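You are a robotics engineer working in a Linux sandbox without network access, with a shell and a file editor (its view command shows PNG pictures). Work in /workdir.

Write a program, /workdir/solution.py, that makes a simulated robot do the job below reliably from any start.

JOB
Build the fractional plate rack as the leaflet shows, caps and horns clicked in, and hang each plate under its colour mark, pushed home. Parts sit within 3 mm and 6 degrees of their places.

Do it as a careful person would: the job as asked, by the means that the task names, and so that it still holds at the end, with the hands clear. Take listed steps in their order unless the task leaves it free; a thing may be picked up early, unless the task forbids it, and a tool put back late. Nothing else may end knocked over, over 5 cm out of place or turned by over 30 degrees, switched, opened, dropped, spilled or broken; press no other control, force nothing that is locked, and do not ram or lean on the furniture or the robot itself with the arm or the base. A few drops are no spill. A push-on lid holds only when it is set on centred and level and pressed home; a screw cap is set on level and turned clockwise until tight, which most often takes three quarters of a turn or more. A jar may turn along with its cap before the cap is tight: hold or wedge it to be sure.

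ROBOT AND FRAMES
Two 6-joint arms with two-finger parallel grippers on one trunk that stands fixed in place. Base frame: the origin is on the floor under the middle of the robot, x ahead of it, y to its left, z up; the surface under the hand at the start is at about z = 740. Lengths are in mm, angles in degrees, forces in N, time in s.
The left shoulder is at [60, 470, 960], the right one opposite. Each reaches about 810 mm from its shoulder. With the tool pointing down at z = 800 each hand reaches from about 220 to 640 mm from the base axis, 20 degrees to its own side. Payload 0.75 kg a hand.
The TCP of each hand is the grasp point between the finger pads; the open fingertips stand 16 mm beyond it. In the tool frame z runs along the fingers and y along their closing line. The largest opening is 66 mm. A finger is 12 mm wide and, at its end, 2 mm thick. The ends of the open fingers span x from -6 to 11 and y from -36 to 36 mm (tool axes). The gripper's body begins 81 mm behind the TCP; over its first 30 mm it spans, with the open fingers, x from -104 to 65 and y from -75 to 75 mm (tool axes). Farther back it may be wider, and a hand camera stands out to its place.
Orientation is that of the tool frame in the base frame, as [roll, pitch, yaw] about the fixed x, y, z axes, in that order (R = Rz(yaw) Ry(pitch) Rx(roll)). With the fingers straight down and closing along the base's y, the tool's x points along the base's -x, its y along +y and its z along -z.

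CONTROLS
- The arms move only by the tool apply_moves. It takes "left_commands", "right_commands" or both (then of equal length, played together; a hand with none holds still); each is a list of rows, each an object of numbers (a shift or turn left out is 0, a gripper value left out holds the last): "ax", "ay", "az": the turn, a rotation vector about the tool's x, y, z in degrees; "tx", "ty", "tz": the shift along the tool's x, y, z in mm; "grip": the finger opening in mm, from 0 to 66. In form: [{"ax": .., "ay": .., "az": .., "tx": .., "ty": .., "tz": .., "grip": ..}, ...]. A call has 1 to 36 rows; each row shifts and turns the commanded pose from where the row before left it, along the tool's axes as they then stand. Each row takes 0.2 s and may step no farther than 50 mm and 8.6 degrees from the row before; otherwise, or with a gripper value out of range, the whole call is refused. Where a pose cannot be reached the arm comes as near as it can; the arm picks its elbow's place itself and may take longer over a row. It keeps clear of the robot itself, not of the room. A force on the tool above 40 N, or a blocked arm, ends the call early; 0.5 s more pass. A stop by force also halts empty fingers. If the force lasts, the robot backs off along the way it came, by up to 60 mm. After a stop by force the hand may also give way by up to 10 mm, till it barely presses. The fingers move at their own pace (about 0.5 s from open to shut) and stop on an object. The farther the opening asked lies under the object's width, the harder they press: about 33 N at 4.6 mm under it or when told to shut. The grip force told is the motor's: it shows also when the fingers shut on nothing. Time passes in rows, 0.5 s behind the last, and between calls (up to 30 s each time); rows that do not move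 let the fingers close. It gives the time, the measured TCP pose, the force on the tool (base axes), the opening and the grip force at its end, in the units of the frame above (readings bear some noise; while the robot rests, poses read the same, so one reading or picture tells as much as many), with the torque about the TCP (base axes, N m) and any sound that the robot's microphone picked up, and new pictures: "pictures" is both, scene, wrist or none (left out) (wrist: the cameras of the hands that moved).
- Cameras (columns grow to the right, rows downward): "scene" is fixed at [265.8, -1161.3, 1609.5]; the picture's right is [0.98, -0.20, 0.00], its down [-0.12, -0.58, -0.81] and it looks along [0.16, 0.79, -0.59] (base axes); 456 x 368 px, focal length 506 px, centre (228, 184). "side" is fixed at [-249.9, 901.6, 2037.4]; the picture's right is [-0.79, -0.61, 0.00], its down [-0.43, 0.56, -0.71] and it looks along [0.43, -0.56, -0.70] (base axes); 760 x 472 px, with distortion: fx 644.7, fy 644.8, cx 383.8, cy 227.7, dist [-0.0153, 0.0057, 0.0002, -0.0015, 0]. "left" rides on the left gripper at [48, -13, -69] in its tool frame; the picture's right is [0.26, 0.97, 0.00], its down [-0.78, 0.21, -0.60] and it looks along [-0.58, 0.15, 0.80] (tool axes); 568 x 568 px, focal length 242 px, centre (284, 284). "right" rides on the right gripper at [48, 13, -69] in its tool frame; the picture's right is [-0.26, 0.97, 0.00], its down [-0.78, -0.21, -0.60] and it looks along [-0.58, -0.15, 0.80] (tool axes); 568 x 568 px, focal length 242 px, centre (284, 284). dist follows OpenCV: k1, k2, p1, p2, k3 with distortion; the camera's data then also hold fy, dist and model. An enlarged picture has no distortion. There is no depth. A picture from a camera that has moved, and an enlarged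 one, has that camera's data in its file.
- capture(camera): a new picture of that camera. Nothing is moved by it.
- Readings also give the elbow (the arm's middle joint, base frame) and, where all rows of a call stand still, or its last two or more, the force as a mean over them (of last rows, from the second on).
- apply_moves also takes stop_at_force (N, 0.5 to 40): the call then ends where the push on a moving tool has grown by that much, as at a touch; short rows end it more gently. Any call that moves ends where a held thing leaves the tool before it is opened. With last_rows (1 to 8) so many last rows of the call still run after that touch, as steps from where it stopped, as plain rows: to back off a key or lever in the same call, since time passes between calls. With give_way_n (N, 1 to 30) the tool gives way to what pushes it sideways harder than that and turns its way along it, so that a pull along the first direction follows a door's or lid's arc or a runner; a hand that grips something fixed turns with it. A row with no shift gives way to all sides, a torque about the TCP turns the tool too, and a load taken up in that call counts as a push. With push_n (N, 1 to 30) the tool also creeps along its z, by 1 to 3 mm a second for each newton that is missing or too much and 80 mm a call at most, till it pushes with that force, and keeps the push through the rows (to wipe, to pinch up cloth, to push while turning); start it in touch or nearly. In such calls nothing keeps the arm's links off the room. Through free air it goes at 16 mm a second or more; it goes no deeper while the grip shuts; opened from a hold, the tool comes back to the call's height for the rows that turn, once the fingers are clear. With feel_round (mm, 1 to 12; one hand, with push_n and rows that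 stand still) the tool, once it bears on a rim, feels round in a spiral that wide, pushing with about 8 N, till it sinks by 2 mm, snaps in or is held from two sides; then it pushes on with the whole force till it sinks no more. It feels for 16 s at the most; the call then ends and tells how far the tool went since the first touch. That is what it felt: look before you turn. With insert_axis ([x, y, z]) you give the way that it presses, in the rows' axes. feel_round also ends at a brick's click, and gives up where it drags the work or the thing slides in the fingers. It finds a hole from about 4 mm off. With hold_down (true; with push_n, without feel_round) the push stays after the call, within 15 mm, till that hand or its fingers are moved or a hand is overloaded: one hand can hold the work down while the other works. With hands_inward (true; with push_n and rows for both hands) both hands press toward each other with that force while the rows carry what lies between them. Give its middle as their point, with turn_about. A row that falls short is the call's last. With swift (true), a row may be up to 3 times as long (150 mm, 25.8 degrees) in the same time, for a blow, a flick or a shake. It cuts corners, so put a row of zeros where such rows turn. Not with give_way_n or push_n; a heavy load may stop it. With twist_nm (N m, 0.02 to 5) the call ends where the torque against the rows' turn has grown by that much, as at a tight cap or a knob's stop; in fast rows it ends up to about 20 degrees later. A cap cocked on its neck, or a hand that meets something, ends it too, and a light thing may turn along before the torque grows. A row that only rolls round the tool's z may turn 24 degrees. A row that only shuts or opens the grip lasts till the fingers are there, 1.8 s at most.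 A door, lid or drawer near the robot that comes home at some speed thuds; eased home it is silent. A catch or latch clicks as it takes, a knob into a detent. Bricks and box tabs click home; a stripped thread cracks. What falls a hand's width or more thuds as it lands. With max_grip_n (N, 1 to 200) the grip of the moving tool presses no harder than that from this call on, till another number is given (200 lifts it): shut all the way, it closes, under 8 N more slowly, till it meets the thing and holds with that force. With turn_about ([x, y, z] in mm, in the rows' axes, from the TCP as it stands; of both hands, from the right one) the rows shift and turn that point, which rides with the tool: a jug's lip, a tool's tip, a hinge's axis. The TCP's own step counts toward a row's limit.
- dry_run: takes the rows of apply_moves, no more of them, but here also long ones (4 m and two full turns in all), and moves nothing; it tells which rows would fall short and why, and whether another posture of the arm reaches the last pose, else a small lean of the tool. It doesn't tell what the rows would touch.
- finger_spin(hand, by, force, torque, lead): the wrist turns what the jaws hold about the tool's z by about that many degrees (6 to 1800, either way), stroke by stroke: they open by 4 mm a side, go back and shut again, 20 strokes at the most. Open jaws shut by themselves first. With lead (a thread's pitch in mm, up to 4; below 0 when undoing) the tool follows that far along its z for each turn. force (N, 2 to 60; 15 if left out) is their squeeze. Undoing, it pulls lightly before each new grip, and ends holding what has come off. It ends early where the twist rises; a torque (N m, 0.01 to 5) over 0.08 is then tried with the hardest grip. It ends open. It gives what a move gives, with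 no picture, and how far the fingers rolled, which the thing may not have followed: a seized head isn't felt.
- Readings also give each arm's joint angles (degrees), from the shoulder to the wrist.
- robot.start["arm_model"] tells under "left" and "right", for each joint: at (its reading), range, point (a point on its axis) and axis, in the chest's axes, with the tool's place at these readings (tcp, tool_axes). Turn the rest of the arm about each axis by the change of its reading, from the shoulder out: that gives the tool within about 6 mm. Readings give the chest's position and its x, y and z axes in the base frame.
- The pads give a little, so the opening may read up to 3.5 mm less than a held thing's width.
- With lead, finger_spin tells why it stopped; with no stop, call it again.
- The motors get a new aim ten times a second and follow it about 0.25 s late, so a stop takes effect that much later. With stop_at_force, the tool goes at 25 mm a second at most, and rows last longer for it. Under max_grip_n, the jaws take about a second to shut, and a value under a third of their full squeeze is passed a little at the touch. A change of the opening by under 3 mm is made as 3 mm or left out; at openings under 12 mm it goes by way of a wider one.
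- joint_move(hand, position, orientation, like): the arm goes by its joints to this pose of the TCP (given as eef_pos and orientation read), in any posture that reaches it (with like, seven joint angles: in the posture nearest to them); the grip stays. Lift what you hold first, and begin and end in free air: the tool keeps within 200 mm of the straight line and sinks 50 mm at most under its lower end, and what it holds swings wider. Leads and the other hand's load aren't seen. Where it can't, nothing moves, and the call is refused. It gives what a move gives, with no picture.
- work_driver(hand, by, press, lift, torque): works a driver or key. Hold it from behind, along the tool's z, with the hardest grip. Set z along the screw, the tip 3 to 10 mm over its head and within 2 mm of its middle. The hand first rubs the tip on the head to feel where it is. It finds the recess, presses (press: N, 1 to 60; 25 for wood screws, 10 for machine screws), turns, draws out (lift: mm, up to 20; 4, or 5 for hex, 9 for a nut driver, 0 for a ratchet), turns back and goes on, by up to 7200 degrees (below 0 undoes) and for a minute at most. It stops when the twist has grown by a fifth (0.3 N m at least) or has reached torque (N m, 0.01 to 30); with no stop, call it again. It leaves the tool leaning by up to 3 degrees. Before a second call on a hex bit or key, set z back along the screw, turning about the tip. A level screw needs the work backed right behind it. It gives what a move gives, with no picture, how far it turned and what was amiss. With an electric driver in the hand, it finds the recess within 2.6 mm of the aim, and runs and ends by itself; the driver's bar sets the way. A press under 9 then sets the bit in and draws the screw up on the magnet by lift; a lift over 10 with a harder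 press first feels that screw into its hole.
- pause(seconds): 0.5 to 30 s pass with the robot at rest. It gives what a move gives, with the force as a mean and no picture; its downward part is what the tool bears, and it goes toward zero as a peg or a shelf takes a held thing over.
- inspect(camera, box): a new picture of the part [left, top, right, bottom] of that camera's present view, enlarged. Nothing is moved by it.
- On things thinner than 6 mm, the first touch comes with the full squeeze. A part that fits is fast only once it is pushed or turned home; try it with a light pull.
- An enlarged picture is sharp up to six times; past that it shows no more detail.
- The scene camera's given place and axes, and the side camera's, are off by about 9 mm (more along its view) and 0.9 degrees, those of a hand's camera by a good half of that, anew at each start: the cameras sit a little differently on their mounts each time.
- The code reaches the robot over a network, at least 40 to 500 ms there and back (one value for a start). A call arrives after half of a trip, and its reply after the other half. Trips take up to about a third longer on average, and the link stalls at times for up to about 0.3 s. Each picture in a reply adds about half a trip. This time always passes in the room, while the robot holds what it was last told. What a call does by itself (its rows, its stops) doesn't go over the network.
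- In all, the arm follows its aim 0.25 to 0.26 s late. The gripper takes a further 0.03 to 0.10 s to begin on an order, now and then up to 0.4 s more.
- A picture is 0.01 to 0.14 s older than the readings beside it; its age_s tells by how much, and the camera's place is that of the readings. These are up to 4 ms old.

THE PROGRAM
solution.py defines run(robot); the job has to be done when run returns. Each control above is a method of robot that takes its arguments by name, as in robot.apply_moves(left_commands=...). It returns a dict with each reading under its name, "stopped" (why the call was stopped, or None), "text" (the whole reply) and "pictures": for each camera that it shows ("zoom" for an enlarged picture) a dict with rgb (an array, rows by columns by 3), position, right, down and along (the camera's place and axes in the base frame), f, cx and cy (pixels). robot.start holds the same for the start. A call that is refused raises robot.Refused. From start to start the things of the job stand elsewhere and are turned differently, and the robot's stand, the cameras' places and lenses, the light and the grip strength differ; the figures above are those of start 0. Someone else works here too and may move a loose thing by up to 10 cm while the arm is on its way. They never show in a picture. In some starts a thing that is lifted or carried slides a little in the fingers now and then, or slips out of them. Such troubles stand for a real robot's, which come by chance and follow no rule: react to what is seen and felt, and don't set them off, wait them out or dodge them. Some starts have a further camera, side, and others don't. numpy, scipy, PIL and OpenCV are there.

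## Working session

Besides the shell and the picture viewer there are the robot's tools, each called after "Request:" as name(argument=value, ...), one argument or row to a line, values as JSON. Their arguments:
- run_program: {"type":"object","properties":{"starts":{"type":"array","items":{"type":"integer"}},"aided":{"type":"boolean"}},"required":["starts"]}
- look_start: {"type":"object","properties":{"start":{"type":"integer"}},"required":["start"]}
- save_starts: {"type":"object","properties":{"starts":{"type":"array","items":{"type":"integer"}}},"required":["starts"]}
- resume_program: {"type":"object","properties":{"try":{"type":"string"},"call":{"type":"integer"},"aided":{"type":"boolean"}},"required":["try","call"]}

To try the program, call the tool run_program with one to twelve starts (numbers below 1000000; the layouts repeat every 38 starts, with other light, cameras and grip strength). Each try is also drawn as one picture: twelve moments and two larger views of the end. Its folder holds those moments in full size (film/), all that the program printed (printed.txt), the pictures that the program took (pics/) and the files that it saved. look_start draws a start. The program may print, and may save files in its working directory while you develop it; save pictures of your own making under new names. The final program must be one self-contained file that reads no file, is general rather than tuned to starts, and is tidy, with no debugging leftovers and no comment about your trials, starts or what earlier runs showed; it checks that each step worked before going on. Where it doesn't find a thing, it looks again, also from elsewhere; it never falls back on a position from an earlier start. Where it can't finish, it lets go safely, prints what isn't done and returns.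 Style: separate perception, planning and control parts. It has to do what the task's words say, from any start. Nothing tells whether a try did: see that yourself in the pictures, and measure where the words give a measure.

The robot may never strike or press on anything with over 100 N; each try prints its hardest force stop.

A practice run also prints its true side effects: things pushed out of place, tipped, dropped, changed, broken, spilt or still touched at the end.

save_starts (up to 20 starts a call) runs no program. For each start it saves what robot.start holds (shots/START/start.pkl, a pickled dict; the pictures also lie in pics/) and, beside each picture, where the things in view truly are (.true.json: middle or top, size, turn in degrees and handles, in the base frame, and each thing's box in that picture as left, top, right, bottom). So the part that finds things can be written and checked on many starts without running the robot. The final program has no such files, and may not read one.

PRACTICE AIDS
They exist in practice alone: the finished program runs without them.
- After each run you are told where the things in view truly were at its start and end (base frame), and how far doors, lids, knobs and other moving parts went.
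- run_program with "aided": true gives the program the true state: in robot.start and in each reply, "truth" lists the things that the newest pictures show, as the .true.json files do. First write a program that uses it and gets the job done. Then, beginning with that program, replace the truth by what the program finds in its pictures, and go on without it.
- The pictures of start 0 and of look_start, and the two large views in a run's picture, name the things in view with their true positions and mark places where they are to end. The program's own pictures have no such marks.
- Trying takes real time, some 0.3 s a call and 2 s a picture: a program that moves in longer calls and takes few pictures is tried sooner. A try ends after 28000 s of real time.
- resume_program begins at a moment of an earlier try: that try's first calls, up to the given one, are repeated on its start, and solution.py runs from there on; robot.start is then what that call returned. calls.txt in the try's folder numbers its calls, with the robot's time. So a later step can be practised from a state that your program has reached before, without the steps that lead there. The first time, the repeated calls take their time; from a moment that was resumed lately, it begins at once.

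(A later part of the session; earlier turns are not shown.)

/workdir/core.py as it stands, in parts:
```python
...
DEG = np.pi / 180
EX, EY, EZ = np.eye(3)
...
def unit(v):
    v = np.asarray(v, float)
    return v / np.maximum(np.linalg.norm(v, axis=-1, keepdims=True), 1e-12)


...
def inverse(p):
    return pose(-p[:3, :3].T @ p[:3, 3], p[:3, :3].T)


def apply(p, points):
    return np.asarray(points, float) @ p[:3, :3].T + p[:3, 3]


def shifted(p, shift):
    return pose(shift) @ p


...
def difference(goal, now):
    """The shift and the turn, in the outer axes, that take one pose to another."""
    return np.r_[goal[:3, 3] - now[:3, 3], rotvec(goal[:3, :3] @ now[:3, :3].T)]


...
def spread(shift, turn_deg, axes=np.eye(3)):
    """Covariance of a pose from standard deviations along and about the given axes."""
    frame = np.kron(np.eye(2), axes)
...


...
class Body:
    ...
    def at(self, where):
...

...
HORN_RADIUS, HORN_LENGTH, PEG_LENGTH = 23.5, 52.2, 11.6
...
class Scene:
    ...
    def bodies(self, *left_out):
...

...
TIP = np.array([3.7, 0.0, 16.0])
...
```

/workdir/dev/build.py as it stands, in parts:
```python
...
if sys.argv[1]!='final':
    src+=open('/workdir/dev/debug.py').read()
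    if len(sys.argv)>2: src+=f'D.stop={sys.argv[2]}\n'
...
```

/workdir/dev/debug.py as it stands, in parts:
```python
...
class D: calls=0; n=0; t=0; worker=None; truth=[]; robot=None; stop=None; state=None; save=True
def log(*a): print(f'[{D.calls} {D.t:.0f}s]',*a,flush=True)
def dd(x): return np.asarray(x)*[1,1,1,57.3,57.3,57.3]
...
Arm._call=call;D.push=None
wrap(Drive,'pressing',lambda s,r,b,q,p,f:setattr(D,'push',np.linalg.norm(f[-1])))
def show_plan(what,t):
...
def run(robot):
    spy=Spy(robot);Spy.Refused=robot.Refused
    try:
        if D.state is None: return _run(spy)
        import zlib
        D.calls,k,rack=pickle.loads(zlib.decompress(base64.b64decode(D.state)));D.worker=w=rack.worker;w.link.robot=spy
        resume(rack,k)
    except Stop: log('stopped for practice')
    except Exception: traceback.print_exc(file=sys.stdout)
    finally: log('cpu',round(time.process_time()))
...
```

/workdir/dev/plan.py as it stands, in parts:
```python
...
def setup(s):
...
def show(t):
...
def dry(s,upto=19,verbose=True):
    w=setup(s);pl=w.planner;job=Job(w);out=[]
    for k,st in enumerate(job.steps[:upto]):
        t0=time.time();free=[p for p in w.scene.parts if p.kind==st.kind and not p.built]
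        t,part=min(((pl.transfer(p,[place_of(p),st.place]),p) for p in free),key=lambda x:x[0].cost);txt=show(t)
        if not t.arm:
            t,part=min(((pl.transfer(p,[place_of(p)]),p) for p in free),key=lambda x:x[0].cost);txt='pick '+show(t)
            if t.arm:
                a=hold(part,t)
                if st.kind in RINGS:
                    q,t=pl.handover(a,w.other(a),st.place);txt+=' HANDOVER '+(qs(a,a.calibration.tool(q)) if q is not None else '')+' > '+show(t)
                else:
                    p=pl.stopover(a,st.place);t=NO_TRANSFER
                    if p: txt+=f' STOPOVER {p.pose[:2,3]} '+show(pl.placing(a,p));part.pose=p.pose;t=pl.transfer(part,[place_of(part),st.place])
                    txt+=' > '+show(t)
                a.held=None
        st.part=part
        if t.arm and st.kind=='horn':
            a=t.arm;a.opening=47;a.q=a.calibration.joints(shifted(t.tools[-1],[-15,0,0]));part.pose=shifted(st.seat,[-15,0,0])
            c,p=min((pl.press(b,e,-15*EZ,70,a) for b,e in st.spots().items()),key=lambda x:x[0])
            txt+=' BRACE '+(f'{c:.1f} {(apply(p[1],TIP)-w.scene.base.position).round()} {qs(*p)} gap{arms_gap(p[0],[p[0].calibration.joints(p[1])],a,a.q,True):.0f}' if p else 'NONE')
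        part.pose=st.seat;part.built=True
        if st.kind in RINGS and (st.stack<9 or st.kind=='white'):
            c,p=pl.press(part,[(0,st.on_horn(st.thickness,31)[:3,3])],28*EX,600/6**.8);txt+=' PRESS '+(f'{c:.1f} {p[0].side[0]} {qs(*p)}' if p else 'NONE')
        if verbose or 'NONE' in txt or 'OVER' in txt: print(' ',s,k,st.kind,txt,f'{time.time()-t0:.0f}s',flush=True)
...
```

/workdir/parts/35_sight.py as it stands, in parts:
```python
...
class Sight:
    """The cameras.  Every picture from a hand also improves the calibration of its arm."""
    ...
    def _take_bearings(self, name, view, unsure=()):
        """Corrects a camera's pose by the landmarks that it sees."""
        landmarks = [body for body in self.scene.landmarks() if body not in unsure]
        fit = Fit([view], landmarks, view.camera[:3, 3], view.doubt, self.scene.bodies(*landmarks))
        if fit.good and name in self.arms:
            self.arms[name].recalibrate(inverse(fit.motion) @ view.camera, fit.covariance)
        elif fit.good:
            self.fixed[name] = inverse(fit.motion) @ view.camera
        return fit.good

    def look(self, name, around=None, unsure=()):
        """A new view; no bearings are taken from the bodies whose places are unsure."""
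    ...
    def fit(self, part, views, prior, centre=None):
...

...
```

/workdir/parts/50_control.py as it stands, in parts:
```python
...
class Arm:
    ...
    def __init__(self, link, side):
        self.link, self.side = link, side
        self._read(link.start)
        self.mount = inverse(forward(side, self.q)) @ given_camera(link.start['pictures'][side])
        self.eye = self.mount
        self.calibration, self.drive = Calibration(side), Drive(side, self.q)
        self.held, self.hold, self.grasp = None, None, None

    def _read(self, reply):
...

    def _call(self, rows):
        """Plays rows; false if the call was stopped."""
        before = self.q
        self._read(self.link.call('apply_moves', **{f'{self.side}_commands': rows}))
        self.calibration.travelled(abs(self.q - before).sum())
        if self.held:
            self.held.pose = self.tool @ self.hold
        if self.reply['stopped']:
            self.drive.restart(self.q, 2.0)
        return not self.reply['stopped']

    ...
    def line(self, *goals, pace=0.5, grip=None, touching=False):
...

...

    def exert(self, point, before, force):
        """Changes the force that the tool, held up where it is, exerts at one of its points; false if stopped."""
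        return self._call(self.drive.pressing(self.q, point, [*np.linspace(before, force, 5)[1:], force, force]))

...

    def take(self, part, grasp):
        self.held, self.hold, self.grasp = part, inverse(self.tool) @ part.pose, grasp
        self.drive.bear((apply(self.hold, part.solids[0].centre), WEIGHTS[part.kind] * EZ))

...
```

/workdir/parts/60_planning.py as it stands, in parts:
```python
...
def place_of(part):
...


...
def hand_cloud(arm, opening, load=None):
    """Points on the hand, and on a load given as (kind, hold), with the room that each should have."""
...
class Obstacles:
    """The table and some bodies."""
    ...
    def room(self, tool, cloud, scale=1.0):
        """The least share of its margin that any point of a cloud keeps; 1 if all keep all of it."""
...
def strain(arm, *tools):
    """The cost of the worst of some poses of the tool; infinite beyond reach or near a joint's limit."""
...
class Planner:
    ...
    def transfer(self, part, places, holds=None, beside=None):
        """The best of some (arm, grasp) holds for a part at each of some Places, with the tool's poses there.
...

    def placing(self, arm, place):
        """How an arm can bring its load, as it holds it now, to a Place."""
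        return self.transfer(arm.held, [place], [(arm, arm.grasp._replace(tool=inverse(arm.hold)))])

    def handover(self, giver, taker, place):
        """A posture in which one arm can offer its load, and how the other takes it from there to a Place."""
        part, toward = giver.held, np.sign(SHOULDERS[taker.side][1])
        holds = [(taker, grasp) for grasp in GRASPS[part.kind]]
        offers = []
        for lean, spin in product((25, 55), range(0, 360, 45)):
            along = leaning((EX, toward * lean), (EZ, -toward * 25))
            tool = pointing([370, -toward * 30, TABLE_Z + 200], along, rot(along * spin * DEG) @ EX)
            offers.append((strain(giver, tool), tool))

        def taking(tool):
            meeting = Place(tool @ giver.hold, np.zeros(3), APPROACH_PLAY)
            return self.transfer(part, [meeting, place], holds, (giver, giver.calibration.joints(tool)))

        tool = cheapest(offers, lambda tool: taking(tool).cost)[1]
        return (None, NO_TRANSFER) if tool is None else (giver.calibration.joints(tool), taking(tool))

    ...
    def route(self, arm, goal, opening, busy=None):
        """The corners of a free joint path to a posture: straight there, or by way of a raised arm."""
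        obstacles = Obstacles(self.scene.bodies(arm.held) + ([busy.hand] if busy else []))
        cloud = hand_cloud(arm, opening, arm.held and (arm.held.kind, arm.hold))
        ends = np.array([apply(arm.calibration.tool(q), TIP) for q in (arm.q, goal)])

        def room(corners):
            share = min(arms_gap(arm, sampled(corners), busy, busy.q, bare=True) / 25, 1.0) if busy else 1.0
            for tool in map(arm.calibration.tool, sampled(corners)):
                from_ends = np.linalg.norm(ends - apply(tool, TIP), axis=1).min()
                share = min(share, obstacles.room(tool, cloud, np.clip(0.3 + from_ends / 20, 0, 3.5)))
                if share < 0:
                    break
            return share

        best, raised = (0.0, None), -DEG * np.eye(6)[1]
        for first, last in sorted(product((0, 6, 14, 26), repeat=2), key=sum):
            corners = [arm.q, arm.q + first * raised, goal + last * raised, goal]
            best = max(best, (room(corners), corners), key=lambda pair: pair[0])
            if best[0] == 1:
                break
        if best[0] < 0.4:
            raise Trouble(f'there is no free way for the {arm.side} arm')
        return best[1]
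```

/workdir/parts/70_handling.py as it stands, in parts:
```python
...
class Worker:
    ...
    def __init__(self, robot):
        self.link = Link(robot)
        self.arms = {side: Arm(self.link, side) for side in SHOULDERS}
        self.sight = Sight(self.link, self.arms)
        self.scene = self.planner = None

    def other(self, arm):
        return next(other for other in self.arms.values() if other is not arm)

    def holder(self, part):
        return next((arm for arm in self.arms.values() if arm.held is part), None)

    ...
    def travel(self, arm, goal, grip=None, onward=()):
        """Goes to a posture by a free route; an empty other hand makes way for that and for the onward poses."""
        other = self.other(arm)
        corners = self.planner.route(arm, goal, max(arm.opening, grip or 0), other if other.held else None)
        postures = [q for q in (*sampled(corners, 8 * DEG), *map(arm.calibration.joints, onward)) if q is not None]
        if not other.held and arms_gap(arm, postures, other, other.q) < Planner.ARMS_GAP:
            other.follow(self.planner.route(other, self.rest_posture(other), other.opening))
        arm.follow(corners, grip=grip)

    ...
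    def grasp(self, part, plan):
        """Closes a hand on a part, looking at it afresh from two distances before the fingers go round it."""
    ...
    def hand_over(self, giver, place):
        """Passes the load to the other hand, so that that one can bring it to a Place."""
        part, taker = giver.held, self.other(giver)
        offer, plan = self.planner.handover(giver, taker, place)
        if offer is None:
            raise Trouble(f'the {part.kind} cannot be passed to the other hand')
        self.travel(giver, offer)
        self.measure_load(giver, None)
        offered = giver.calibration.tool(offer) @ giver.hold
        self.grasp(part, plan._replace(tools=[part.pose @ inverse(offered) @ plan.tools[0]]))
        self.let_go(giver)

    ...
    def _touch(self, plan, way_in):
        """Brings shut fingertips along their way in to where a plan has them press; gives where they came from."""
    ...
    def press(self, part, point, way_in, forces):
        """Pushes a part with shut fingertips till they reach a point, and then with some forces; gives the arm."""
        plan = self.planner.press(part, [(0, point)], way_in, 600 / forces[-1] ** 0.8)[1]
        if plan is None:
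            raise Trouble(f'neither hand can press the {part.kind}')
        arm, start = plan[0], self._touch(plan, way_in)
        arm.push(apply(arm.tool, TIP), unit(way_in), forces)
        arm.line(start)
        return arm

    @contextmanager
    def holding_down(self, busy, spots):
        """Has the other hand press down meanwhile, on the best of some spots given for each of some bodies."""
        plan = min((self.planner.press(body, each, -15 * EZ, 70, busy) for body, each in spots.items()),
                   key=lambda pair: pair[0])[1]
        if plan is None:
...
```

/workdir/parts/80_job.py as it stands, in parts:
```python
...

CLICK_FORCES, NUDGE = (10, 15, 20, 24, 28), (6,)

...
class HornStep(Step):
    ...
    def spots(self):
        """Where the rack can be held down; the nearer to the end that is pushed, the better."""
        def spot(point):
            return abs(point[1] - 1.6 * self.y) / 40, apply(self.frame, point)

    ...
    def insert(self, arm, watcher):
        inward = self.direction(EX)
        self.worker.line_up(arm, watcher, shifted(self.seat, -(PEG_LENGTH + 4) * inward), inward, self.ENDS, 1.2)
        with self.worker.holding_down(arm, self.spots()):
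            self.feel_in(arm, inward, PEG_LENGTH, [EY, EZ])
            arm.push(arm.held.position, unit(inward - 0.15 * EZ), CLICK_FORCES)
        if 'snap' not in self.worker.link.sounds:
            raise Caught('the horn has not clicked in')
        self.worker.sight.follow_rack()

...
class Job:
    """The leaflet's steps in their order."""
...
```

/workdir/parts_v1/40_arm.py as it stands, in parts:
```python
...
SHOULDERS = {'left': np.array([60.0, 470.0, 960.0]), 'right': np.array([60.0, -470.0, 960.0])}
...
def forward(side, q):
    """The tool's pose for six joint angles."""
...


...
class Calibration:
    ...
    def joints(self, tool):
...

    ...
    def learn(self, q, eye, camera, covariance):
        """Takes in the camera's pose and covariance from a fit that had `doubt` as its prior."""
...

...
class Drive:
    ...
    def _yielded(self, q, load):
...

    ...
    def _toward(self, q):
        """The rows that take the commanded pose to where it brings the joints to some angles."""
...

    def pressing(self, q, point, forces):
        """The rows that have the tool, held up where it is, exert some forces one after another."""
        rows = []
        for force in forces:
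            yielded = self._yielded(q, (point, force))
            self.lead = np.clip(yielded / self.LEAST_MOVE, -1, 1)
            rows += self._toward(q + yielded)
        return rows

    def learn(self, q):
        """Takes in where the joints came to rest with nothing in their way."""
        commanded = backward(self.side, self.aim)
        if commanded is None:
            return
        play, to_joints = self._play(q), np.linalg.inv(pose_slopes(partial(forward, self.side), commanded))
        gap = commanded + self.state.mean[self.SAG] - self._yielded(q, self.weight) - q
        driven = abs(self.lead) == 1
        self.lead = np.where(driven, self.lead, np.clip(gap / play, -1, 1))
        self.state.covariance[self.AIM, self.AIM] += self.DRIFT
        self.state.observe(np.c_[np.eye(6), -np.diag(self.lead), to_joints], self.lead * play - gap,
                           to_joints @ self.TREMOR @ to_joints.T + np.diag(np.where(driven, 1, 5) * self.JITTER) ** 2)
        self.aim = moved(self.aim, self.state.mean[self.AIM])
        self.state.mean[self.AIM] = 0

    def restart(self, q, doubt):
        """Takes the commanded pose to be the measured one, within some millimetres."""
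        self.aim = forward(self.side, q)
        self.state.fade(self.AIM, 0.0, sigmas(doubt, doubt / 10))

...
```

```bash
cd /workdir && cat > dev/ed.py <<'EOF'
def sub(f,a,b,n=1):
    f='/workdir/'+f;s=open(f).read();assert a in s,(f,a);open(f,'w').write(s.replace(a,b) if n==0 else s.replace(a,b,n))
def between(f,a,b,new):
    f='/workdir/'+f;s=open(f).read();i=s.index(a);j=s.index(b,i) if b else len(s);open(f,'w').write(s[:i]+new+s[j:])
EOF
cat > /tmp/e.py <<'EOF'
from ed import *
f='parts/40_arm.py'
between(f,'    def pressing(self','    def learn(self, q):\n        """Takes in where the joints','''    def pressing(self, q, point, force):
        """The fewest rows that have the tool, held up where it is, exert a force."""
        before, after, rows = self.pressed, self._yielded(q, (point, force)), []
        way = difference(forward(self.side, q + after), forward(self.side, q + before))
        for yielded in np.linspace(before, after, int(np.linalg.norm(way[:3]) / 40) + 2)[1:]:
            self.lead = np.clip(yielded / self.LEAST_MOVE, -1, 1)
            rows += self._toward(q + yielded)
        self.pressed = after
        return rows

''')
sub(f,'''        self.state.covariance[self.AIM, self.AIM] += self.DRIFT
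''','''        astray = np.linalg.norm(forward(self.side, q + gap - self.lead * play)[:3, 3] - forward(self.side, q)[:3, 3])
        self.state.covariance[self.AIM, self.AIM] += self.DRIFT + (astray > 20) * spread(astray, astray / 10)
''')
sub(f,"self.aim = forward(self.side, q)\n        self.state.fade","self.aim, self.pressed = forward(self.side, q), np.zeros(6)\n        self.state.fade")
f='parts/50_control.py'
sub(f,"self.held, self.hold, self.grasp = None, None, None","self.held = self.hold = self.grasp = self.twin = None")
sub(f,'''            self.drive.restart(self.q, 2.0)
''','''            for arm in (self, self.twin):
                arm.drive.restart(arm.q, 3.0)
            self.twin._read(self.reply)
''')
sub(f,'"""Plays rows; false if the call was stopped."""','"""Plays rows; false if the call was stopped, which makes both arms\' commands the measured poses."""')
between(f,'    def exert(self','    def take(self','''    def exert(self, point, force):
        """Has the tool, held up where it is, exert a force at one of its points."""
        if force.any() or self.drive.pressed.any():
            self._call(self.drive.pressing(self.q, point, force))

    def push(self, point, direction, forces, steady=None):
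        """Presses on a point with rising force till something snaps or gives way.

        `steady` is called to take up the other hand's part in this again after a stop.
        """
        start, point = self.tool, apply(inverse(self.tool), point)
        for force in forces:
            if steady and self.reply['stopped']:
                steady()
            self.exert(point, force * direction)
            given = np.linalg.norm(apply(self.tool, point) - apply(start, point))
            if 'snap' in self.link.sounds or given > self.MOST_GIVE:
                break
        self.exert(point, np.zeros(3))

''')
f='parts/70_handling.py'
sub(f,'''        self.sight = Sight(self.link, self.arms)
''','''        self.arms['left'].twin, self.arms['right'].twin = self.arms['right'], self.arms['left']
        self.sight = Sight(self.link, self.arms)
''')
between(f,'    def other(self','    def holder','')
sub(f,'self.other(arm)','arm.twin',0);sub(f,'self.other(giver)','giver.twin')
between(f,'''        if plan is None:
            yield
''',None,'''        if plan is None:
            yield None
            return
        arm, start = plan[0], self._touch(plan, -15 * EZ)
        steady = partial(arm.exert, TIP, -self.HOLD_DOWN * EZ)
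        steady()
        try:
            yield steady
        finally:
            arm.exert(TIP, np.zeros(3))
            arm.line(start)
''')
f='parts/80_job.py'
sub(f,'self.spots()):','self.spots()) as steady:')
sub(f,'arm.push(arm.held.position, unit(inward - 0.15 * EZ), CLICK_FORCES)','arm.push(apply(arm.held.pose, HORN_LENGTH / 2 * EX), unit(inward - 0.1 * EZ), CLICK_FORCES, steady)')
sub(f,'(10, 15, 20, 24, 28)','(8, 11, 14, 17, 20, 23, 26, 29)')
sub(f,'1.6 * self.y) / 40','1.6 * self.y) / 25')
f='parts/60_planning.py'
between(f,'    def placing','    def handover','''    def placing(self, arm, place):
        """How an arm can bring its load to a Place, as it lies in the hand or else as it was meant to lie there."""
        plan = self.transfer(arm.held, [place], [(arm, arm.grasp._replace(tool=inverse(arm.hold)))])
        return plan if plan.arm else self.transfer(arm.held, [place], [(arm, arm.grasp)])

''')
between(f,'        best, raised = (0.0','        if best[0] < 0.4','''        def lifts(q):
            tool = arm.calibration.tool(q)
            inward = unit((SHOULDERS[arm.side] - tool[:3, 3]) * [1, 1, 0])
            tools = [(height, shifted(tool, height * (EZ + share * inward)))
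                     for height, share in ((40, 0.4), (90, 0.4), (100, 0), (170, 0.3))]
            return [(0, q)] + [(height, arm.calibration.joints(tool)) for height, tool in tools
                               if strain(arm, tool) < np.inf] + [(200, q - 20 * DEG * np.eye(6)[1])]

        best = (0.0, None)
        for (_, first), (_, last) in sorted(product(lifts(arm.q), lifts(goal)), key=lambda ends: ends[0][0] + ends[1][0]):
            corners = [arm.q, first, last, goal]
            best = max(best, (room(corners), corners), key=lambda pair: pair[0])
            if best[0] == 1:
                break
''')
f='parts/35_sight.py'
sub(f,'''        return fit.good

    def look''','''        return fit.good or fit.support < 40

    def look''')
sub(f,'"""Corrects a camera\'s pose by the landmarks that it sees."""','"""Corrects a camera\'s pose by the landmarks that it sees; false if they do not fit."""')
f='dev/debug.py'
sub(f,"def log(*a): print(f'[{D.calls} {D.t:.0f}s]',*a,flush=True)","""_out=open('log.txt','a');_print=print
def print(*a): _print(*a,file=_out,flush=True)
def log(*a): print(f'[{D.calls} {D.t:.0f}s]',*a)""")
sub(f,"except Exception: traceback.print_exc(file=sys.stdout)","except Exception as e: traceback.print_exc(file=_out);_print('CRASH',repr(e)[:150],D.calls)")
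sub(f,"np.linalg.norm(f[-1])","np.linalg.norm(f)")
sub('dev/lg','printed.txt','log.txt')
sub('dev/plan.py','w.other(a)','a.twin')
EOF
./py /tmp/e.py && ./py dev/build.py dev 19 && cat > /tmp/p.py <<'EOF'
from plan import *
w=setup(2);pl=w.planner;job=Job(w);st=job.steps[0];p=w.scene.parts[0]
t=pl.transfer(p,[place_of(p),st.place]);print(show(t),t.grasp.cost,apply(t.grasp.tool,TIP))
for T,place in zip(t.tools,(place_of(p),st.place)):
    cloud=hand_cloud(t.arm,12+place.play);print(strain(t.arm,T))
    for b in w.scene.bodies(p)+[p.at(place.pose)]:
        r=Obstacles([b]).room(T,cloud)
        if r<1:
            k=np.argmin([Obstacles([b]).room(T,(cloud[0][i:i+1],cloud[1][i:i+1])) for i in range(len(cloud[0]))]);print(b.kind,r,cloud[0][k])
EOF
./py /tmp/p.py
```

```text
10.2 r w12 37,37,59,-73z0.1,0.6,-0.8 80,47,41,-85z0.1,0.6,-0.8 0.390625 [  0. -30.  80.]
2.176407050659265
panel 0.6006906291732605 [ 58.36   4.2  -61.14]
0.4580334088525273
panel 0.6006906291732463 [ 58.36   4.2  -61.14]
```

Request:
run_program(
  starts=[0,2,10,3],
  aided=true,
)

```text
start 0: the program ran to its end; ended at 484 s after 247 calls; force stops 0; side effects: none; picture: runs/019_start0/film.png
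truly, at the start (base frame, mm): plywood back panel middle [595.0, -120.0, 796.0], turned -90.0 degrees; rubber bumper middle [415.0, -512.0, 779.0], turned -90.0 degrees; orange eighth-kilo plate middle [415.0, 143.0, 788.0], turned -90.0 degrees; orange eighth-kilo plate middle [487.0, 143.0, 788.0], turned -90.0 degrees; orange eighth-kilo plate middle [451.0, 263.0, 788.0], turned -90.0 degrees; orange eighth-kilo plate middle [523.0, 263.0, 788.0], turned -90.0 degrees; rubber bumper middle [451.0, -512.0, 779.0], turned -90.0 degrees; teal quarter-kilo plate middle [451.0, 142.0, 792.0], turned -90.0 degrees; teal quarter-kilo plate middle [559.0, 142.0, 792.0], turned -90.0 degrees; teal quarter-kilo plate middle [415.0, 262.0, 792.0], turned -90.0 degrees; teal quarter-kilo plate middle [559.0, 262.0, 792.0], turned -90.0 degrees; rubber bumper middle [487.0, -512.0, 779.0], turned -90.0 degrees; white half-kilo plate middle [523.0, 142.0, 796.0], turned -90.0 degrees; white half-kilo plate middle [487.0, 262.0, 796.0], turned -90.0 degrees; channel cap middle [454.0, -352.0, 747.0], turned -42.0 degrees; channel cap middle [667.0, -331.0, 747.0], turned -62.0 degrees
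truly, at the end (base frame, mm): plywood back panel middle [490.0, -120.0, 802.0], turned -90.0 degrees; rubber bumper middle [478.0, -8.0, 807.0], turned -90.0 degrees; orange eighth-kilo plate middle [415.0, 143.0, 788.0], turned -90.0 degrees; orange eighth-kilo plate middle [487.0, 143.0, 788.0], turned -90.0 degrees; orange eighth-kilo plate middle [451.0, 263.0, 788.0], turned -90.0 degrees; orange eighth-kilo plate middle [523.0, 263.0, 788.0], turned -90.0 degrees; rubber bumper middle [464.0, -120.0, 807.0], turned 87.0 degrees; teal quarter-kilo plate middle [451.0, 142.0, 792.0], turned -90.0 degrees; teal quarter-kilo plate middle [559.0, 142.0, 792.0], turned -90.0 degrees; teal quarter-kilo plate middle [415.0, 262.0, 792.0], turned -90.0 degrees; teal quarter-kilo plate middle [559.0, 262.0, 792.0], turned -90.0 degrees; rubber bumper middle [487.0, -512.0, 779.0], turned -90.0 degrees; white half-kilo plate middle [523.0, 142.0, 796.0], turned -90.0 degrees; white half-kilo plate middle [487.0, 262.0, 796.0], turned -90.0 degrees; channel cap middle [490.0, 47.0, 850.0], turned -90.0 degrees; channel cap middle [490.0, -287.0, 850.0], turned -89.0 degrees
CRASH Missing('the bumper is not to be seen in its place') 247

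start 2: the program ran to its end; ended at 237 s after 165 calls; force stops 0; side effects: none; picture: runs/019_start2/film.png
truly, at the start (base frame, mm): plywood back panel middle [595.0, -20.0, 796.0], turned -90.0 degrees; rubber bumper middle [415.0, -412.0, 779.0], turned -90.0 degrees; orange eighth-kilo plate middle [415.0, 243.0, 788.0], turned -90.0 degrees; orange eighth-kilo plate middle [487.0, 243.0, 788.0], turned -90.0 degrees; orange eighth-kilo plate middle [451.0, 363.0, 788.0], turned -90.0 degrees; orange eighth-kilo plate middle [523.0, 363.0, 788.0], turned -90.0 degrees; rubber bumper middle [451.0, -412.0, 779.0], turned -90.0 degrees; teal quarter-kilo plate middle [451.0, 242.0, 792.0], turned -90.0 degrees; teal quarter-kilo plate middle [559.0, 242.0, 792.0], turned -90.0 degrees; teal quarter-kilo plate middle [415.0, 362.0, 792.0], turned -90.0 degrees; teal quarter-kilo plate middle [559.0, 362.0, 792.0], turned -90.0 degrees; rubber bumper middle [487.0, -411.0, 779.0], turned -90.0 degrees; white half-kilo plate middle [523.0, 242.0, 796.0], turned -90.0 degrees; white half-kilo plate middle [487.0, 362.0, 796.0], turned -90.0 degrees; channel cap middle [327.0, -202.0, 747.0], turned 48.0 degrees; channel cap middle [484.0, -283.0, 747.0], turned 16.0 degrees
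truly, at the end (base frame, mm): plywood back panel middle [490.0, -19.0, 802.0], turned -90.0 degrees; rubber bumper middle [415.0, -412.0, 779.0], turned -90.0 degrees; orange eighth-kilo plate middle [415.0, 243.0, 788.0], turned -90.0 degrees; orange eighth-kilo plate middle [487.0, 243.0, 788.0], turned -90.0 degrees; orange eighth-kilo plate middle [451.0, 363.0, 788.0], turned -90.0 degrees; orange eighth-kilo plate middle [523.0, 363.0, 788.0], turned -90.0 degrees; rubber bumper middle [451.0, -412.0, 779.0], turned -90.0 degrees; teal quarter-kilo plate middle [451.0, 242.0, 792.0], turned -90.0 degrees; teal quarter-kilo plate middle [559.0, 242.0, 792.0], turned -90.0 degrees; teal quarter-kilo plate middle [415.0, 362.0, 792.0], turned -90.0 degrees; teal quarter-kilo plate middle [559.0, 362.0, 792.0], turned -90.0 degrees; rubber bumper middle [487.0, -411.0, 779.0], turned -90.0 degrees; white half-kilo plate middle [523.0, 242.0, 796.0], turned -90.0 degrees; white half-kilo plate middle [487.0, 362.0, 796.0], turned -90.0 degrees; channel cap middle [327.0, -202.0, 747.0], turned 48.0 degrees; channel cap middle [490.0, 143.0, 850.0], turned 90.0 degrees
CRASH Trouble('the left cap could not be put in') 165

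start 10: the program ran to its end; ended at 191 s after 129 calls; force stops 0; side effects: pr cap1 is still touched; picture: runs/019_start10/film.png
truly, at the start (base frame, mm): plywood back panel middle [595.0, 30.0, 796.0], turned -90.0 degrees; rubber bumper middle [415.0, -362.0, 779.0], turned -90.0 degrees; orange eighth-kilo plate middle [415.0, 293.0, 788.0], turned -90.0 degrees; orange eighth-kilo plate middle [487.0, 293.0, 788.0], turned -90.0 degrees; orange eighth-kilo plate middle [451.0, 413.0, 788.0], turned -90.0 degrees; orange eighth-kilo plate middle [523.0, 413.0, 788.0], turned -90.0 degrees; rubber bumper middle [451.0, -362.0, 779.0], turned -90.0 degrees; teal quarter-kilo plate middle [451.0, 292.0, 792.0], turned -90.0 degrees; teal quarter-kilo plate middle [559.0, 292.0, 792.0], turned -90.0 degrees; teal quarter-kilo plate middle [415.0, 412.0, 792.0], turned -90.0 degrees; teal quarter-kilo plate middle [559.0, 412.0, 792.0], turned -90.0 degrees; rubber bumper middle [487.0, -361.0, 779.0], turned -90.0 degrees; white half-kilo plate middle [523.0, 292.0, 796.0], turned -90.0 degrees; white half-kilo plate middle [487.0, 412.0, 796.0], turned -90.0 degrees; channel cap middle [325.0, -221.0, 747.0], turned 142.0 degrees; channel cap middle [429.0, -254.0, 747.0], turned -170.0 degrees
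truly, at the end (base frame, mm): plywood back panel middle [491.0, 29.0, 802.0], turned -90.0 degrees; rubber bumper middle [415.0, -362.0, 779.0], turned -90.0 degrees; orange eighth-kilo plate middle [415.0, 293.0, 788.0], turned -90.0 degrees; orange eighth-kilo plate middle [487.0, 293.0, 788.0], turned -90.0 degrees; orange eighth-kilo plate middle [451.0, 413.0, 788.0], turned -90.0 degrees; orange eighth-kilo plate middle [523.0, 413.0, 788.0], turned -90.0 degrees; rubber bumper middle [451.0, -362.0, 779.0], turned -90.0 degrees; teal quarter-kilo plate middle [451.0, 292.0, 792.0], turned -90.0 degrees; teal quarter-kilo plate middle [559.0, 292.0, 792.0], turned -90.0 degrees; teal quarter-kilo plate middle [415.0, 412.0, 792.0], turned -90.0 degrees; teal quarter-kilo plate middle [559.0, 412.0, 792.0], turned -90.0 degrees; rubber bumper middle [487.0, -361.0, 779.0], turned -90.0 degrees; white half-kilo plate middle [523.0, 292.0, 796.0], turned -90.0 degrees; white half-kilo plate middle [487.0, 412.0, 796.0], turned -90.0 degrees; channel cap middle [325.0, -221.0, 747.0], turned 142.0 degrees; channel cap middle [493.0, 195.0, 878.0], turned -90.0 degrees
CRASH Trouble('the left cap could not be put in') 129

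start 3: the program ran to its end; ended at 215 s after 130 calls; force stops 0; side effects: pr cap1 is still touched; picture: runs/019_start3/film.png
truly, at the start (base frame, mm): plywood back panel middle [595.0, -70.0, 796.0], turned -90.0 degrees; rubber bumper middle [415.0, -462.0, 779.0], turned -90.0 degrees; orange eighth-kilo plate middle [415.0, 193.0, 788.0], turned -90.0 degrees; orange eighth-kilo plate middle [487.0, 193.0, 788.0], turned -90.0 degrees; orange eighth-kilo plate middle [451.0, 313.0, 788.0], turned -90.0 degrees; orange eighth-kilo plate middle [523.0, 313.0, 788.0], turned -90.0 degrees; rubber bumper middle [451.0, -462.0, 779.0], turned -90.0 degrees; teal quarter-kilo plate middle [451.0, 192.0, 792.0], turned -90.0 degrees; teal quarter-kilo plate middle [559.0, 192.0, 792.0], turned -90.0 degrees; teal quarter-kilo plate middle [415.0, 312.0, 792.0], turned -90.0 degrees; teal quarter-kilo plate middle [559.0, 312.0, 792.0], turned -90.0 degrees; rubber bumper middle [487.0, -462.0, 779.0], turned -90.0 degrees; white half-kilo plate middle [523.0, 192.0, 796.0], turned -90.0 degrees; white half-kilo plate middle [487.0, 312.0, 796.0], turned -90.0 degrees; channel cap middle [244.0, -345.0, 747.0], turned -81.0 degrees; channel cap middle [353.0, -195.0, 747.0], turned -163.0 degrees
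truly, at the end (base frame, mm): plywood back panel middle [491.0, -70.0, 802.0], turned -90.0 degrees; rubber bumper middle [415.0, -462.0, 779.0], turned -90.0 degrees; orange eighth-kilo plate middle [415.0, 193.0, 788.0], turned -90.0 degrees; orange eighth-kilo plate middle [487.0, 193.0, 788.0], turned -90.0 degrees; orange eighth-kilo plate middle [451.0, 313.0, 788.0], turned -90.0 degrees; orange eighth-kilo plate middle [523.0, 313.0, 788.0], turned -90.0 degrees; rubber bumper middle [451.0, -462.0, 779.0], turned -90.0 degrees; teal quarter-kilo plate middle [451.0, 192.0, 792.0], turned -90.0 degrees; teal quarter-kilo plate middle [559.0, 192.0, 792.0], turned -90.0 degrees; teal quarter-kilo plate middle [415.0, 312.0, 792.0], turned -90.0 degrees; teal quarter-kilo plate middle [559.0, 312.0, 792.0], turned -90.0 degrees; rubber bumper middle [487.0, -462.0, 779.0], turned -90.0 degrees; white half-kilo plate middle [523.0, 192.0, 796.0], turned -90.0 degrees; white half-kilo plate middle [487.0, 312.0, 796.0], turned -90.0 degrees; channel cap middle [244.0, -345.0, 747.0], turned -81.0 degrees; channel cap middle [493.0, 93.0, 873.0], turned -91.0 degrees
CRASH Trouble('the left cap could not be put in') 130
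```

```bash
cd /workdir && dev/lg 19 46 80 3 | cut -c1-170; echo; dev/lg 19 62 100 2 | grep -v ' [lr] move' | cut -c1-170
```

```text
46 r move 208 err [1.2 -1.4 -1.7 -0.7 -0.4 0.1] F[-6.5 -11.1 2.3] g29.6
47 l move 314 err [1.9 0.6 -0.6 0.4 -0.3 -0.] F[0.9 0.4 3.7] g65.9
49 meas cap q0.64/217 d[-2.9 1. -1. 0.3 0.3 -0.3] at [-192.3 72.7 52.9] r[0.2 0.7 179.9] err [-3.3 0.7 -0.6] yaw -90.0 tilt 0 
50 r move 26 err [-0.3 0.7 0.4 -0.2 -0.2 0.2] F[-0.3 -1.3 3.] g29.6
52 meas cap q0.62/210 d[-0.2 0.1 0. 0.4 -0.1 -0.1] at [-191. 73.1 26.7] r[0.6 0.5 -179.8] err [-2.9 1.1 -0.8] yaw -90.0 tilt 1 
53 r move 8 err [0.6 0.4 -0. 0.1 -0.2 -0.] F[-6.1 -9.7 2.8] g29.6
54 r touch 7 err [0.8 0.1 0.6 0.1 0.1 -0.] F[-4.5 -7.9 1.9] g29.6
55 r grip 38.2 -> 38.6 0.0N
56 r move 50 err [-0.3 -1.7 -1.9 -0.2 0. -0.] F[0.8 0.4 -5.5] g38.6
56 grasp cap 0.4 left w30.2 q[-58 40 91 -21 33 47] z[-0. -0.3 -0.9] q[-34 41 67 -20 62 63] z[-0. -0.3 -0.9]
57 r move 507 err [-1.2 -1.5 2.6 1.2 -0.1 0.3] F[7.1 0.8 2.7] g38.6
58 l move 239 err [-0.3 2.3 -3.9 0.7 0.2 0.4] F[-5. 7.5 2.7] g48.1
59 meas cap q0.88/69 d[2.3 -0.6 -0.2 0.2 -0.1 2.3] at [-188.6 71.4 10.8] r[0.2 0.3 -177.5] err [-2.6 -0.6 0.3] yaw -87.0 tilt 0 
60 l move 37 err [0.3 -0.8 -0.7 0.1 -0. -0.4] F[-4. 7.8 2.1] g48.1
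61 meas cap q0.92/92 d[-0.6 -0. -0.7 0.2 0.2 0.] at [-189.2 71.4 10.1] r[-0. 0.6 -177.5] err [-3.2 -0.6 -0.4] yaw -87.0 tilt 0 
62 l move 14 err [0.2 0.8 -1.4 -0.1 -0. -0.] F[-4.3 7.3 4.1] g48.1
63 l grip 0 -> 29.6 25.8N
64 l move 43 err [0.2 0.1 -2.2 0.4 0.1 -0.] F[0.3 0. -5.3] g29.6
64 carry 0.4 left w30.2 q[-34 42 65 -20 63 62] z[0. -0.3 -0.9]
65 l move 227 err [-2.3 1.3 -3.3 0. 0.4 0.3] F[-10.1 7.2 -0.1] g29.6
66 r move 431 err [-1.5 0.5 -2.4 -0.7 -0. -0.1] F[-3.4 -7.6 -0.1] g65.5
68 meas cap q0.76/237 d[0.7 -0. 0.3 -1.3 -1.6 1.4] at [1.3 167.1 139.] r[1.8 -1.7 -178.6] err [-0.6 0. -0.5] yaw -89.0 tilt 0 
69 l move 12 err [-0.5 -2. -1.4 -0.1 0. -0.4] F[-11.8 8. 0.1] g29.6
70 l move 5 err [0.7 2.7 -2.9 0.5 0.8 0.] F[-9.7 5.1 -0.2] g29.6
71 l move 6 err [1.1 -2.2 1.1 -0.5 -0.3 -0.1] F[2.5 -1.3 2.1] g29.6
72 l move 3 err [0.8 0.1 0.2 0.1 -0.3 0.1] F[2.8 -1.4 2.] g29.6
73 l touch 6 err [2.1 -1.3 9.5 -0.8 -0.6 0.2] F[4.9 -3.3 10.4] g29.6
74 l touch 1 err [2.9 -2.3 9.7 -0.9 -0.9 0.1] F[11.6 -7.5 4.] g29.6
75 l touch 0 err [3.3 -2.6 9.7 -1.1 -0.9 0.2] F[12.1 -7. 4.8] g29.6
76 l move 15 err [-0.8 0.5 -3.8 0.5 0.4 0.1] F[-0.1 0.1 -4.1] g29.6
78 rack q0.82/830 d[-0.2 -0.4 0. 0. -0. -0.] at [0. 0. 0.] [0. 0. 0.] 
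the left cap: the cap has caught on its way in
78 carry 0.4 left w30.2 q[-35 43 63 -19 66 62] z[-0. -0.3 -0.9]
79 l move 6 err [0.4 -0.6 0.3 -0.1 0.1 0.] F[11.8 -7. -3.4] g29.6

62 meas cap q0.94/97 d[-0.4 0.1 -1. 0.2 -0.1 0.1] at [-201.9 18.6 9.8] r[0.6 0.4 -179.6] err [-2.9 0.6 -0.7] yaw 90.0 tilt 0 
65 l grip 0 -> 29.5 32.7N
66 carry 0.1 left w30.2 q[-35 42 65 -5 71 61] z[0. -0.2 -1.]
70 meas cap q0.69/224 d[1.4 0.5 -0.5 -1.5 -0.9 1.4] at [1.6 168.2 141.1] r[0.8 -1.8 -178.7] err [-0.4 -0.9 -0.4] yaw 90.0 tilt 1 
72 l touch 15 err [1.3 -0.6 1.7 -0.2 0.1 -0.3] F[3.2 -2.2 4.7] g29.5
73 l push 8 moved [-0. -0.2 -0.3 0.1 -0. -0.] F[-7.1 5.3 13.3] g29.5
74 l push 11 moved [-0.1 -0.1 -0.6 0. 0. 0.] F[-5.2 4.1 15.4] g29.5
75 l push 14 moved [0. -0.1 0. -0.1 0. 0.] F[-3.9 3. 19.2] g29.5
76 l push 17 moved [0. -0.3 0. -0.1 0. 0.] F[-7.5 5.2 20.7] g29.5
77 l push 20 moved [-0. -0.1 -0. -0. 0. -0.] F[-5.3 4.4 24.] g29.5
78 l push 23 moved [0.1 -0.3 -0.3 -0. 0. -0.] F[-3.5 2. 27.] g29.5
79 l push 26 moved [0.1 -0.3 -0.2 -0.2 0.1 0.2] F[-8.1 6.5 28.5] g29.5
80 l push 0 moved [-0.5 -0.8 -0.4 0. 0.2 -0.1] F[0.3 -0.2 0.7] g29.5
81 l grip 38.2 -> 38.6 0.0N
84 meas cap q0.79/233 d[0.1 -4.3 -0. 0.2 -0.9 -1.2] at [0.1 162.7 113.5] r[-1.4 -0.4 178.8] err [0.2 -0.3 -0.] yaw 89.0 tilt 0 
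84 touch plan left [-0. 167. 118.6] [0.2 0. -1.] [-0.7 0.7 -0.1] q [-40 40 67 11 69 5]
88 l touch 18 err [-0.4 -0.3 1.8 -0.1 0. 0.1] F[2.1 -1. 6.8] g0.0
89 l push 8 moved [0.1 0.1 0.1 -0.1 -0.1 0.] F[3.2 -3.3 15.7] g0.0
90 l push 11 moved [-0. 0. 0.1 -0.1 -0.1 0.] F[-0.5 0.7 17.4] g0.0
91 l push 14 moved [0. 0.1 0. 0. -0. 0.] F[-0.9 1.2 18.8] g0.0
92 l push 17 moved [-0. -0. 0.1 -0. -0. -0.] F[1.4 -0.4 23.6] g0.0
93 l push 20 moved [0.1 0. -0. -0. -0. -0.] F[2.5 -2.2 28.7] g0.0
94 l push 23 moved [-0. 0.1 0.1 -0.1 -0.1 0.1] F[-2.4 2.1 29.8] g0.0
95 l push 26 moved [0. -0. 0. -0.1 0.1 -0.] F[0.3 1.5 32.3] g0.0
96 l push 29 moved [0.1 -0. 0.1 -0. -0. -0.] F[0.5 -0.5 36.4] g0.0
97 l push 0 moved [-0.3 -0.7 -0.7 -0.1 0.1 -0.] F[-0.3 -1.5 0.8] g0.0
100 meas cap q0.81/239 d[-0.2 -3.9 -0.2 0.3 0.4 -1.1] at [-0.2 163.1 113.3] r[0.7 -0.5 178.9] err [-0.2 0.1 -0.2] yaw 89.0 tilt 0 
100 touch plan left [-0. 167. 118.6] [0.2 0. -1.] [-0.7 0.7 -0.1] q [-40 39 67 11 69 5]
```

```bash
cd /workdir && dev/lg 19 84 190 0 | grep 'push\|TEXT' | cut -c1-110 | awk '{printf "%s | ", $1" "$2" "$3" "$4" "($2=="TEXT"?$0:"")} END{print ""}'; dev/lg 19 190 247 0 | cut -c1-180 | grep -v 'grip'
```

```text
102 l push 18  | 104 r push 8  | 105 r push 11  | 106 r push 14  | 107 r push 17  | 108 TEXT heard: snap 108 TEXT heard: snap | 108 r push 20  | 109 r push 0  | 110 l push 0  | 141 l push 18  | 143 r push 8  | 144 r push 11  | 145 r push 14  | 146 r push 17  | 147 r push 20  | 148 TEXT heard: snap 148 TEXT heard: snap | stopped in row 1 (right hand): the arm was blocked; the commanded pose is now the measu | 148 r push 23  | 173 l push 18  | 175 r push 8  | 176 r push 11  | 177 r push 14  | 178 r push 17  | 179 r push 20  | 180 TEXT heard: snap 180 TEXT heard: snap | 180 r push 23  | 181 r push 0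  | 182 l push 0  | 
190 meas horn q0.79/324 d[-0. 0.2 -0.9 -0. -0.2 0.3] at [-32.1 0.2 68.1] r[-10.2 -0.2 0.3] 
190 === STEP 6 the bumper under the orange mark
190 grasp bumper 1.0 right w8.0 q[-20 23 112 21 56 55] z[0. 0.3 -0.9] q[45 51 51 14 66 -51] z[0. 0.3 -0.9]
191 r move 420 err [-2.6 2.8 -5.4 0.9 0.4 0.1] F[1.9 -0.4 2.2] g25.8
192 meas bumper q0.82/102 d[0.2 0.2 -0.3 -0. -0.1 0.2] at [-74.8 -392.1 38.6] r[0. -0.1 0.2] err [0.2 -0.1 -0.4] yaw -90.0 tilt 90 
193 r move 32 err [0.9 0.9 1.3 0.5 -0.2 -0.2] F[0.4 -1. 2.] g25.8
194 meas bumper q0.80/121 d[-0.4 -0.1 -0.4 -0. 0.3 -0.] at [-75.2 -392.2 38.2] r[0. 0.2 0.2] err [-0.2 -0.2 -0.8] yaw -90.0 tilt 90 
195 r move 13 err [-0.7 1.2 0.5 0.1 -0. -0.2] F[1.1 -1.5 2.7] g25.8
197 r move 79 err [-0.3 0.4 -1. 0. 0.1 0.2] F[0.1 -0.6 -5.5] g7.2
197 carry 1.3 right w8.0 q[43 48 59 15 63 126] z[0. 0.3 -0.9]
198 l move 484 err [-0.5 0.1 -0.9 -0.9 0.1 -0.1] F[5.6 -1.5 1.5] g65.7
199 r move 504 err [0.8 -2.7 -2.7 -0.4 0.2 -0.5] F[0.1 -0.7 2.1] g7.2
200 l move 426 err [2.1 0.1 -2.4 0.5 -0.4 0.1] F[-0.5 7.1 1.8] g65.7
202 meas bumper q0.57/485 d[0.1 0.1 0.8 1.1 -1.2 1.3] at [-73.4 110.6 66.] r[0.5 -0.9 0.8] err [0.6 0.6 -0.] yaw -91.0 tilt 90 
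203 r move 5 err [-0.5 1. -1.3 -0.2 -0.1 0.5] F[-8.6 -7.9 2.1] g7.0
204 r move 2 err [-0.3 0.6 1.1 -0.1 0.1 0.1] F[-9.1 -8.5 0.8] g7.0
205 r touch 40 err [-1.8 0.1 -2.1 -0.1 0. 0.2] F[-11.6 -9.7 0.] g7.0
206 r touch 2 err [-0. -0.3 0.1 -0.1 0.1 0.2] F[-11. -10.4 2.9] g7.0
208 r move 46 err [-0.7 -0.8 -3.9 -0.2 0.4 -0.1] F[9.8 9.9 -2.1] g16.1
208 touch plan left [-15.4 112.6 100.] [0.5 -0.2 -0.8] [0. 1. -0.3] q [-55 44 69 26 40 16]
209 r move 444 err [-1.7 -1.8 -0. 0.7 0.1 -0.2] F[5.9 2.2 2.5] g16.1
210 l move 177 err [2.1 3.7 -4.8 0.5 0.2 0.4] F[-6.8 8. 2.2] g0.0
212 l move 15 err [0. 0.4 -0.3 0.1 0.3 0.3] F[-6.2 9.6 1.8] g0.0
213 l touch 27 err [-1.9 -2.3 -0.8 0.1 0.1 0.] F[-7.4 9.4 1.6] g0.0
214 l push 6 moved [1.1 0.4 0.9 -0. -0.1 0.] F[-6. 0. 0.1] g0.0
215 l push 0 moved [-0.4 0.3 -0.2 0.2 0.1 0.1] F[-2.1 3.1 -1.6] g0.0
216 l move 43 err [0.3 1.4 -2.4 0.4 0.1 -0.2] F[6.6 -10.5 -4.3] g0.0
217 r move 319 err [-0.6 -0.1 -0.8 -0.2 -0. -0.2] F[0.3 0.6 3.7] g66.0
219 meas bumper q0.70/321 d[-0.1 -1.3 1. -0. -2.6 -0.7] at [-10.1 111.3 67.3] r[0.2 -2.6 -0.7] err [-0.1 0.3 0.3] yaw -90.0 tilt 91 
219 === STEP 7 the bumper under the teal mark
219 grasp bumper 0.1 right w8.0 q[-17 27 103 20 60 60] z[0. 0.3 -0.9] q[38 37 75 7 63 -56] z[0. 0.2 -1.]
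220 r move 443 err [-2. 2.9 -3.6 1.1 0.5 -0.] F[-7.5 2.3 0.4] g25.9
221 meas bumper q0.82/96 d[0.4 0.6 -0.5 -0. 0.3 0.1] at [-38.6 -391.7 38.4] r[-0. 0.3 0.1] err [0.4 0.3 -0.6] yaw -90.0 tilt 90 
222 r move 35 err [-0.5 1. -1.7 0.1 0.3 -0.] F[1.8 -1.4 2.7] g25.9
223 meas bumper q0.75/118 d[-0.1 0.4 -0.5 -0. 0.2 -0.] at [-38.8 -391.3 38.] r[-0. 0.5 0.1] err [0.2 0.7 -1.] yaw -90.0 tilt 90 
224 r move 10 err [0.1 0.9 -0.6 0.1 0.2 0.2] F[1.4 -1.5 3.8] g25.9
226 r move 80 err [-0.7 0.3 -0.2 -0.1 0.2 0.2] F[0.2 -0.9 -5.9] g7.0
226 carry 0.1 right w8.0 q[42 43 63 -2 74 -48] z[0. -0. -1.]
227 l move 499 err [-0.1 -0. -0.8 -0.7 0. 0.2] F[5.6 -1. 1.5] g0.0
228 r move 417 err [-0.8 -0.8 -1.2 -0.5 0. 0.1] F[0.7 0.4 2.6] g7.0
229 l move 488 err [2. 1.5 -5.3 0.6 -0.2 0.3] F[-0.9 7.4 2.4] g66.0
231 meas bumper q0.60/441 d[-0.5 -0.3 1.3 -0.6 -0.9 0.7] at [-75.6 -1.8 68.3] r[1. 29.5 -176.7] err [0.4 1.2 1.3] yaw 90.0 tilt 90 
232 r move 6 err [-0.8 -0.3 -1.2 -0.4 0.4 -0.4] F[-8.5 -8. 0.7] g7.0
233 r touch 40 err [-2.3 1.5 -1.4 -0.1 0.2 0.1] F[-10.9 -8.1 1.7] g7.0
234 r touch 0 err [-2. 1. 0.6 0. 0.2 0.1] F[-11.4 -6.6 3.4] g7.0
236 r move 46 err [-0.5 -0.7 -3.8 -0.4 0.3 0.1] F[-0.1 1.1 -4.5] g16.1
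236 touch plan right [-17. 0. 100.] [0.5 0. -0.9] [-0.6 -0.7 -0.4] q [49 33 88 -36 45 26]
237 l move 487 err [-1.9 0.3 -0.7 -0.7 0. -0.] F[5.5 -1.8 1.7] g66.0
238 r move 58 err [-1.1 -0.7 -1.6 -0.2 0.6 0.1] F[6. 7.6 -3.1] g0.0
240 r move 17 err [-0.3 -0.5 -0.1 -0.3 -0.1 0.1] F[-5.9 -6.9 1.2] g0.0
241 r touch 19 err [-15.7 8.4 -4.8 -0.5 0.9 0.9] F[-17.6 -11.7 2.8] g0.0
242 r push 6 moved [0.1 -0.1 -0.1 -0.1 0.1 0.1] F[-4.3 3.2 -3.3] g0.0
243 r push 0 moved [-0.3 0.2 -0.1 0.2 -0.1 -0.1] F[3.2 5.5 0.6] g0.0
244 r move 32 err [0.7 -2.1 -0.3 -0.1 0.1 -0.1] F[6.2 7.9 -3.5] g0.0
245 l move 441 err [1.8 2.1 -5.3 0.8 -0.4 0.1] F[-0.4 7.8 2.] g66.0
247 meas bumper q0.48/307 d[-11.1 -0.8 -0.5 0. 5.1 -0.6] at [-21.1 -0.8 65.8] r[7.7 -28.5 176.1] err [16. 0. -0.7] yaw 87.0 tilt 89 BAD
Traceback (most recent call last):
 File "solution.py", line 2154, in run
 if D.state is None: return _run(spy)
 ~~~~^^^^^
 File "solution.py", line 2051, in run
 job.do(step)
 ~~~~~~^^^^^^
 File "solution.py", line 2097, in g
 r=f(s,*a,**k)
 File "solution.py", line 2040, in do
 if step.attempt():
 ~~~~~~~~~~~~^^
 File "solution.py", line 1835, in attempt
 return self.check(arm, watcher)
 ~~~~~~~~~~^^^^^^^^^^^^^^
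 File "solution.py", line 1847, in check
 raise Missing(f'the {self.kind} is not to be seen in its place')
core.Missing: the bumper is not to be seen in its place
247 cpu 27
```

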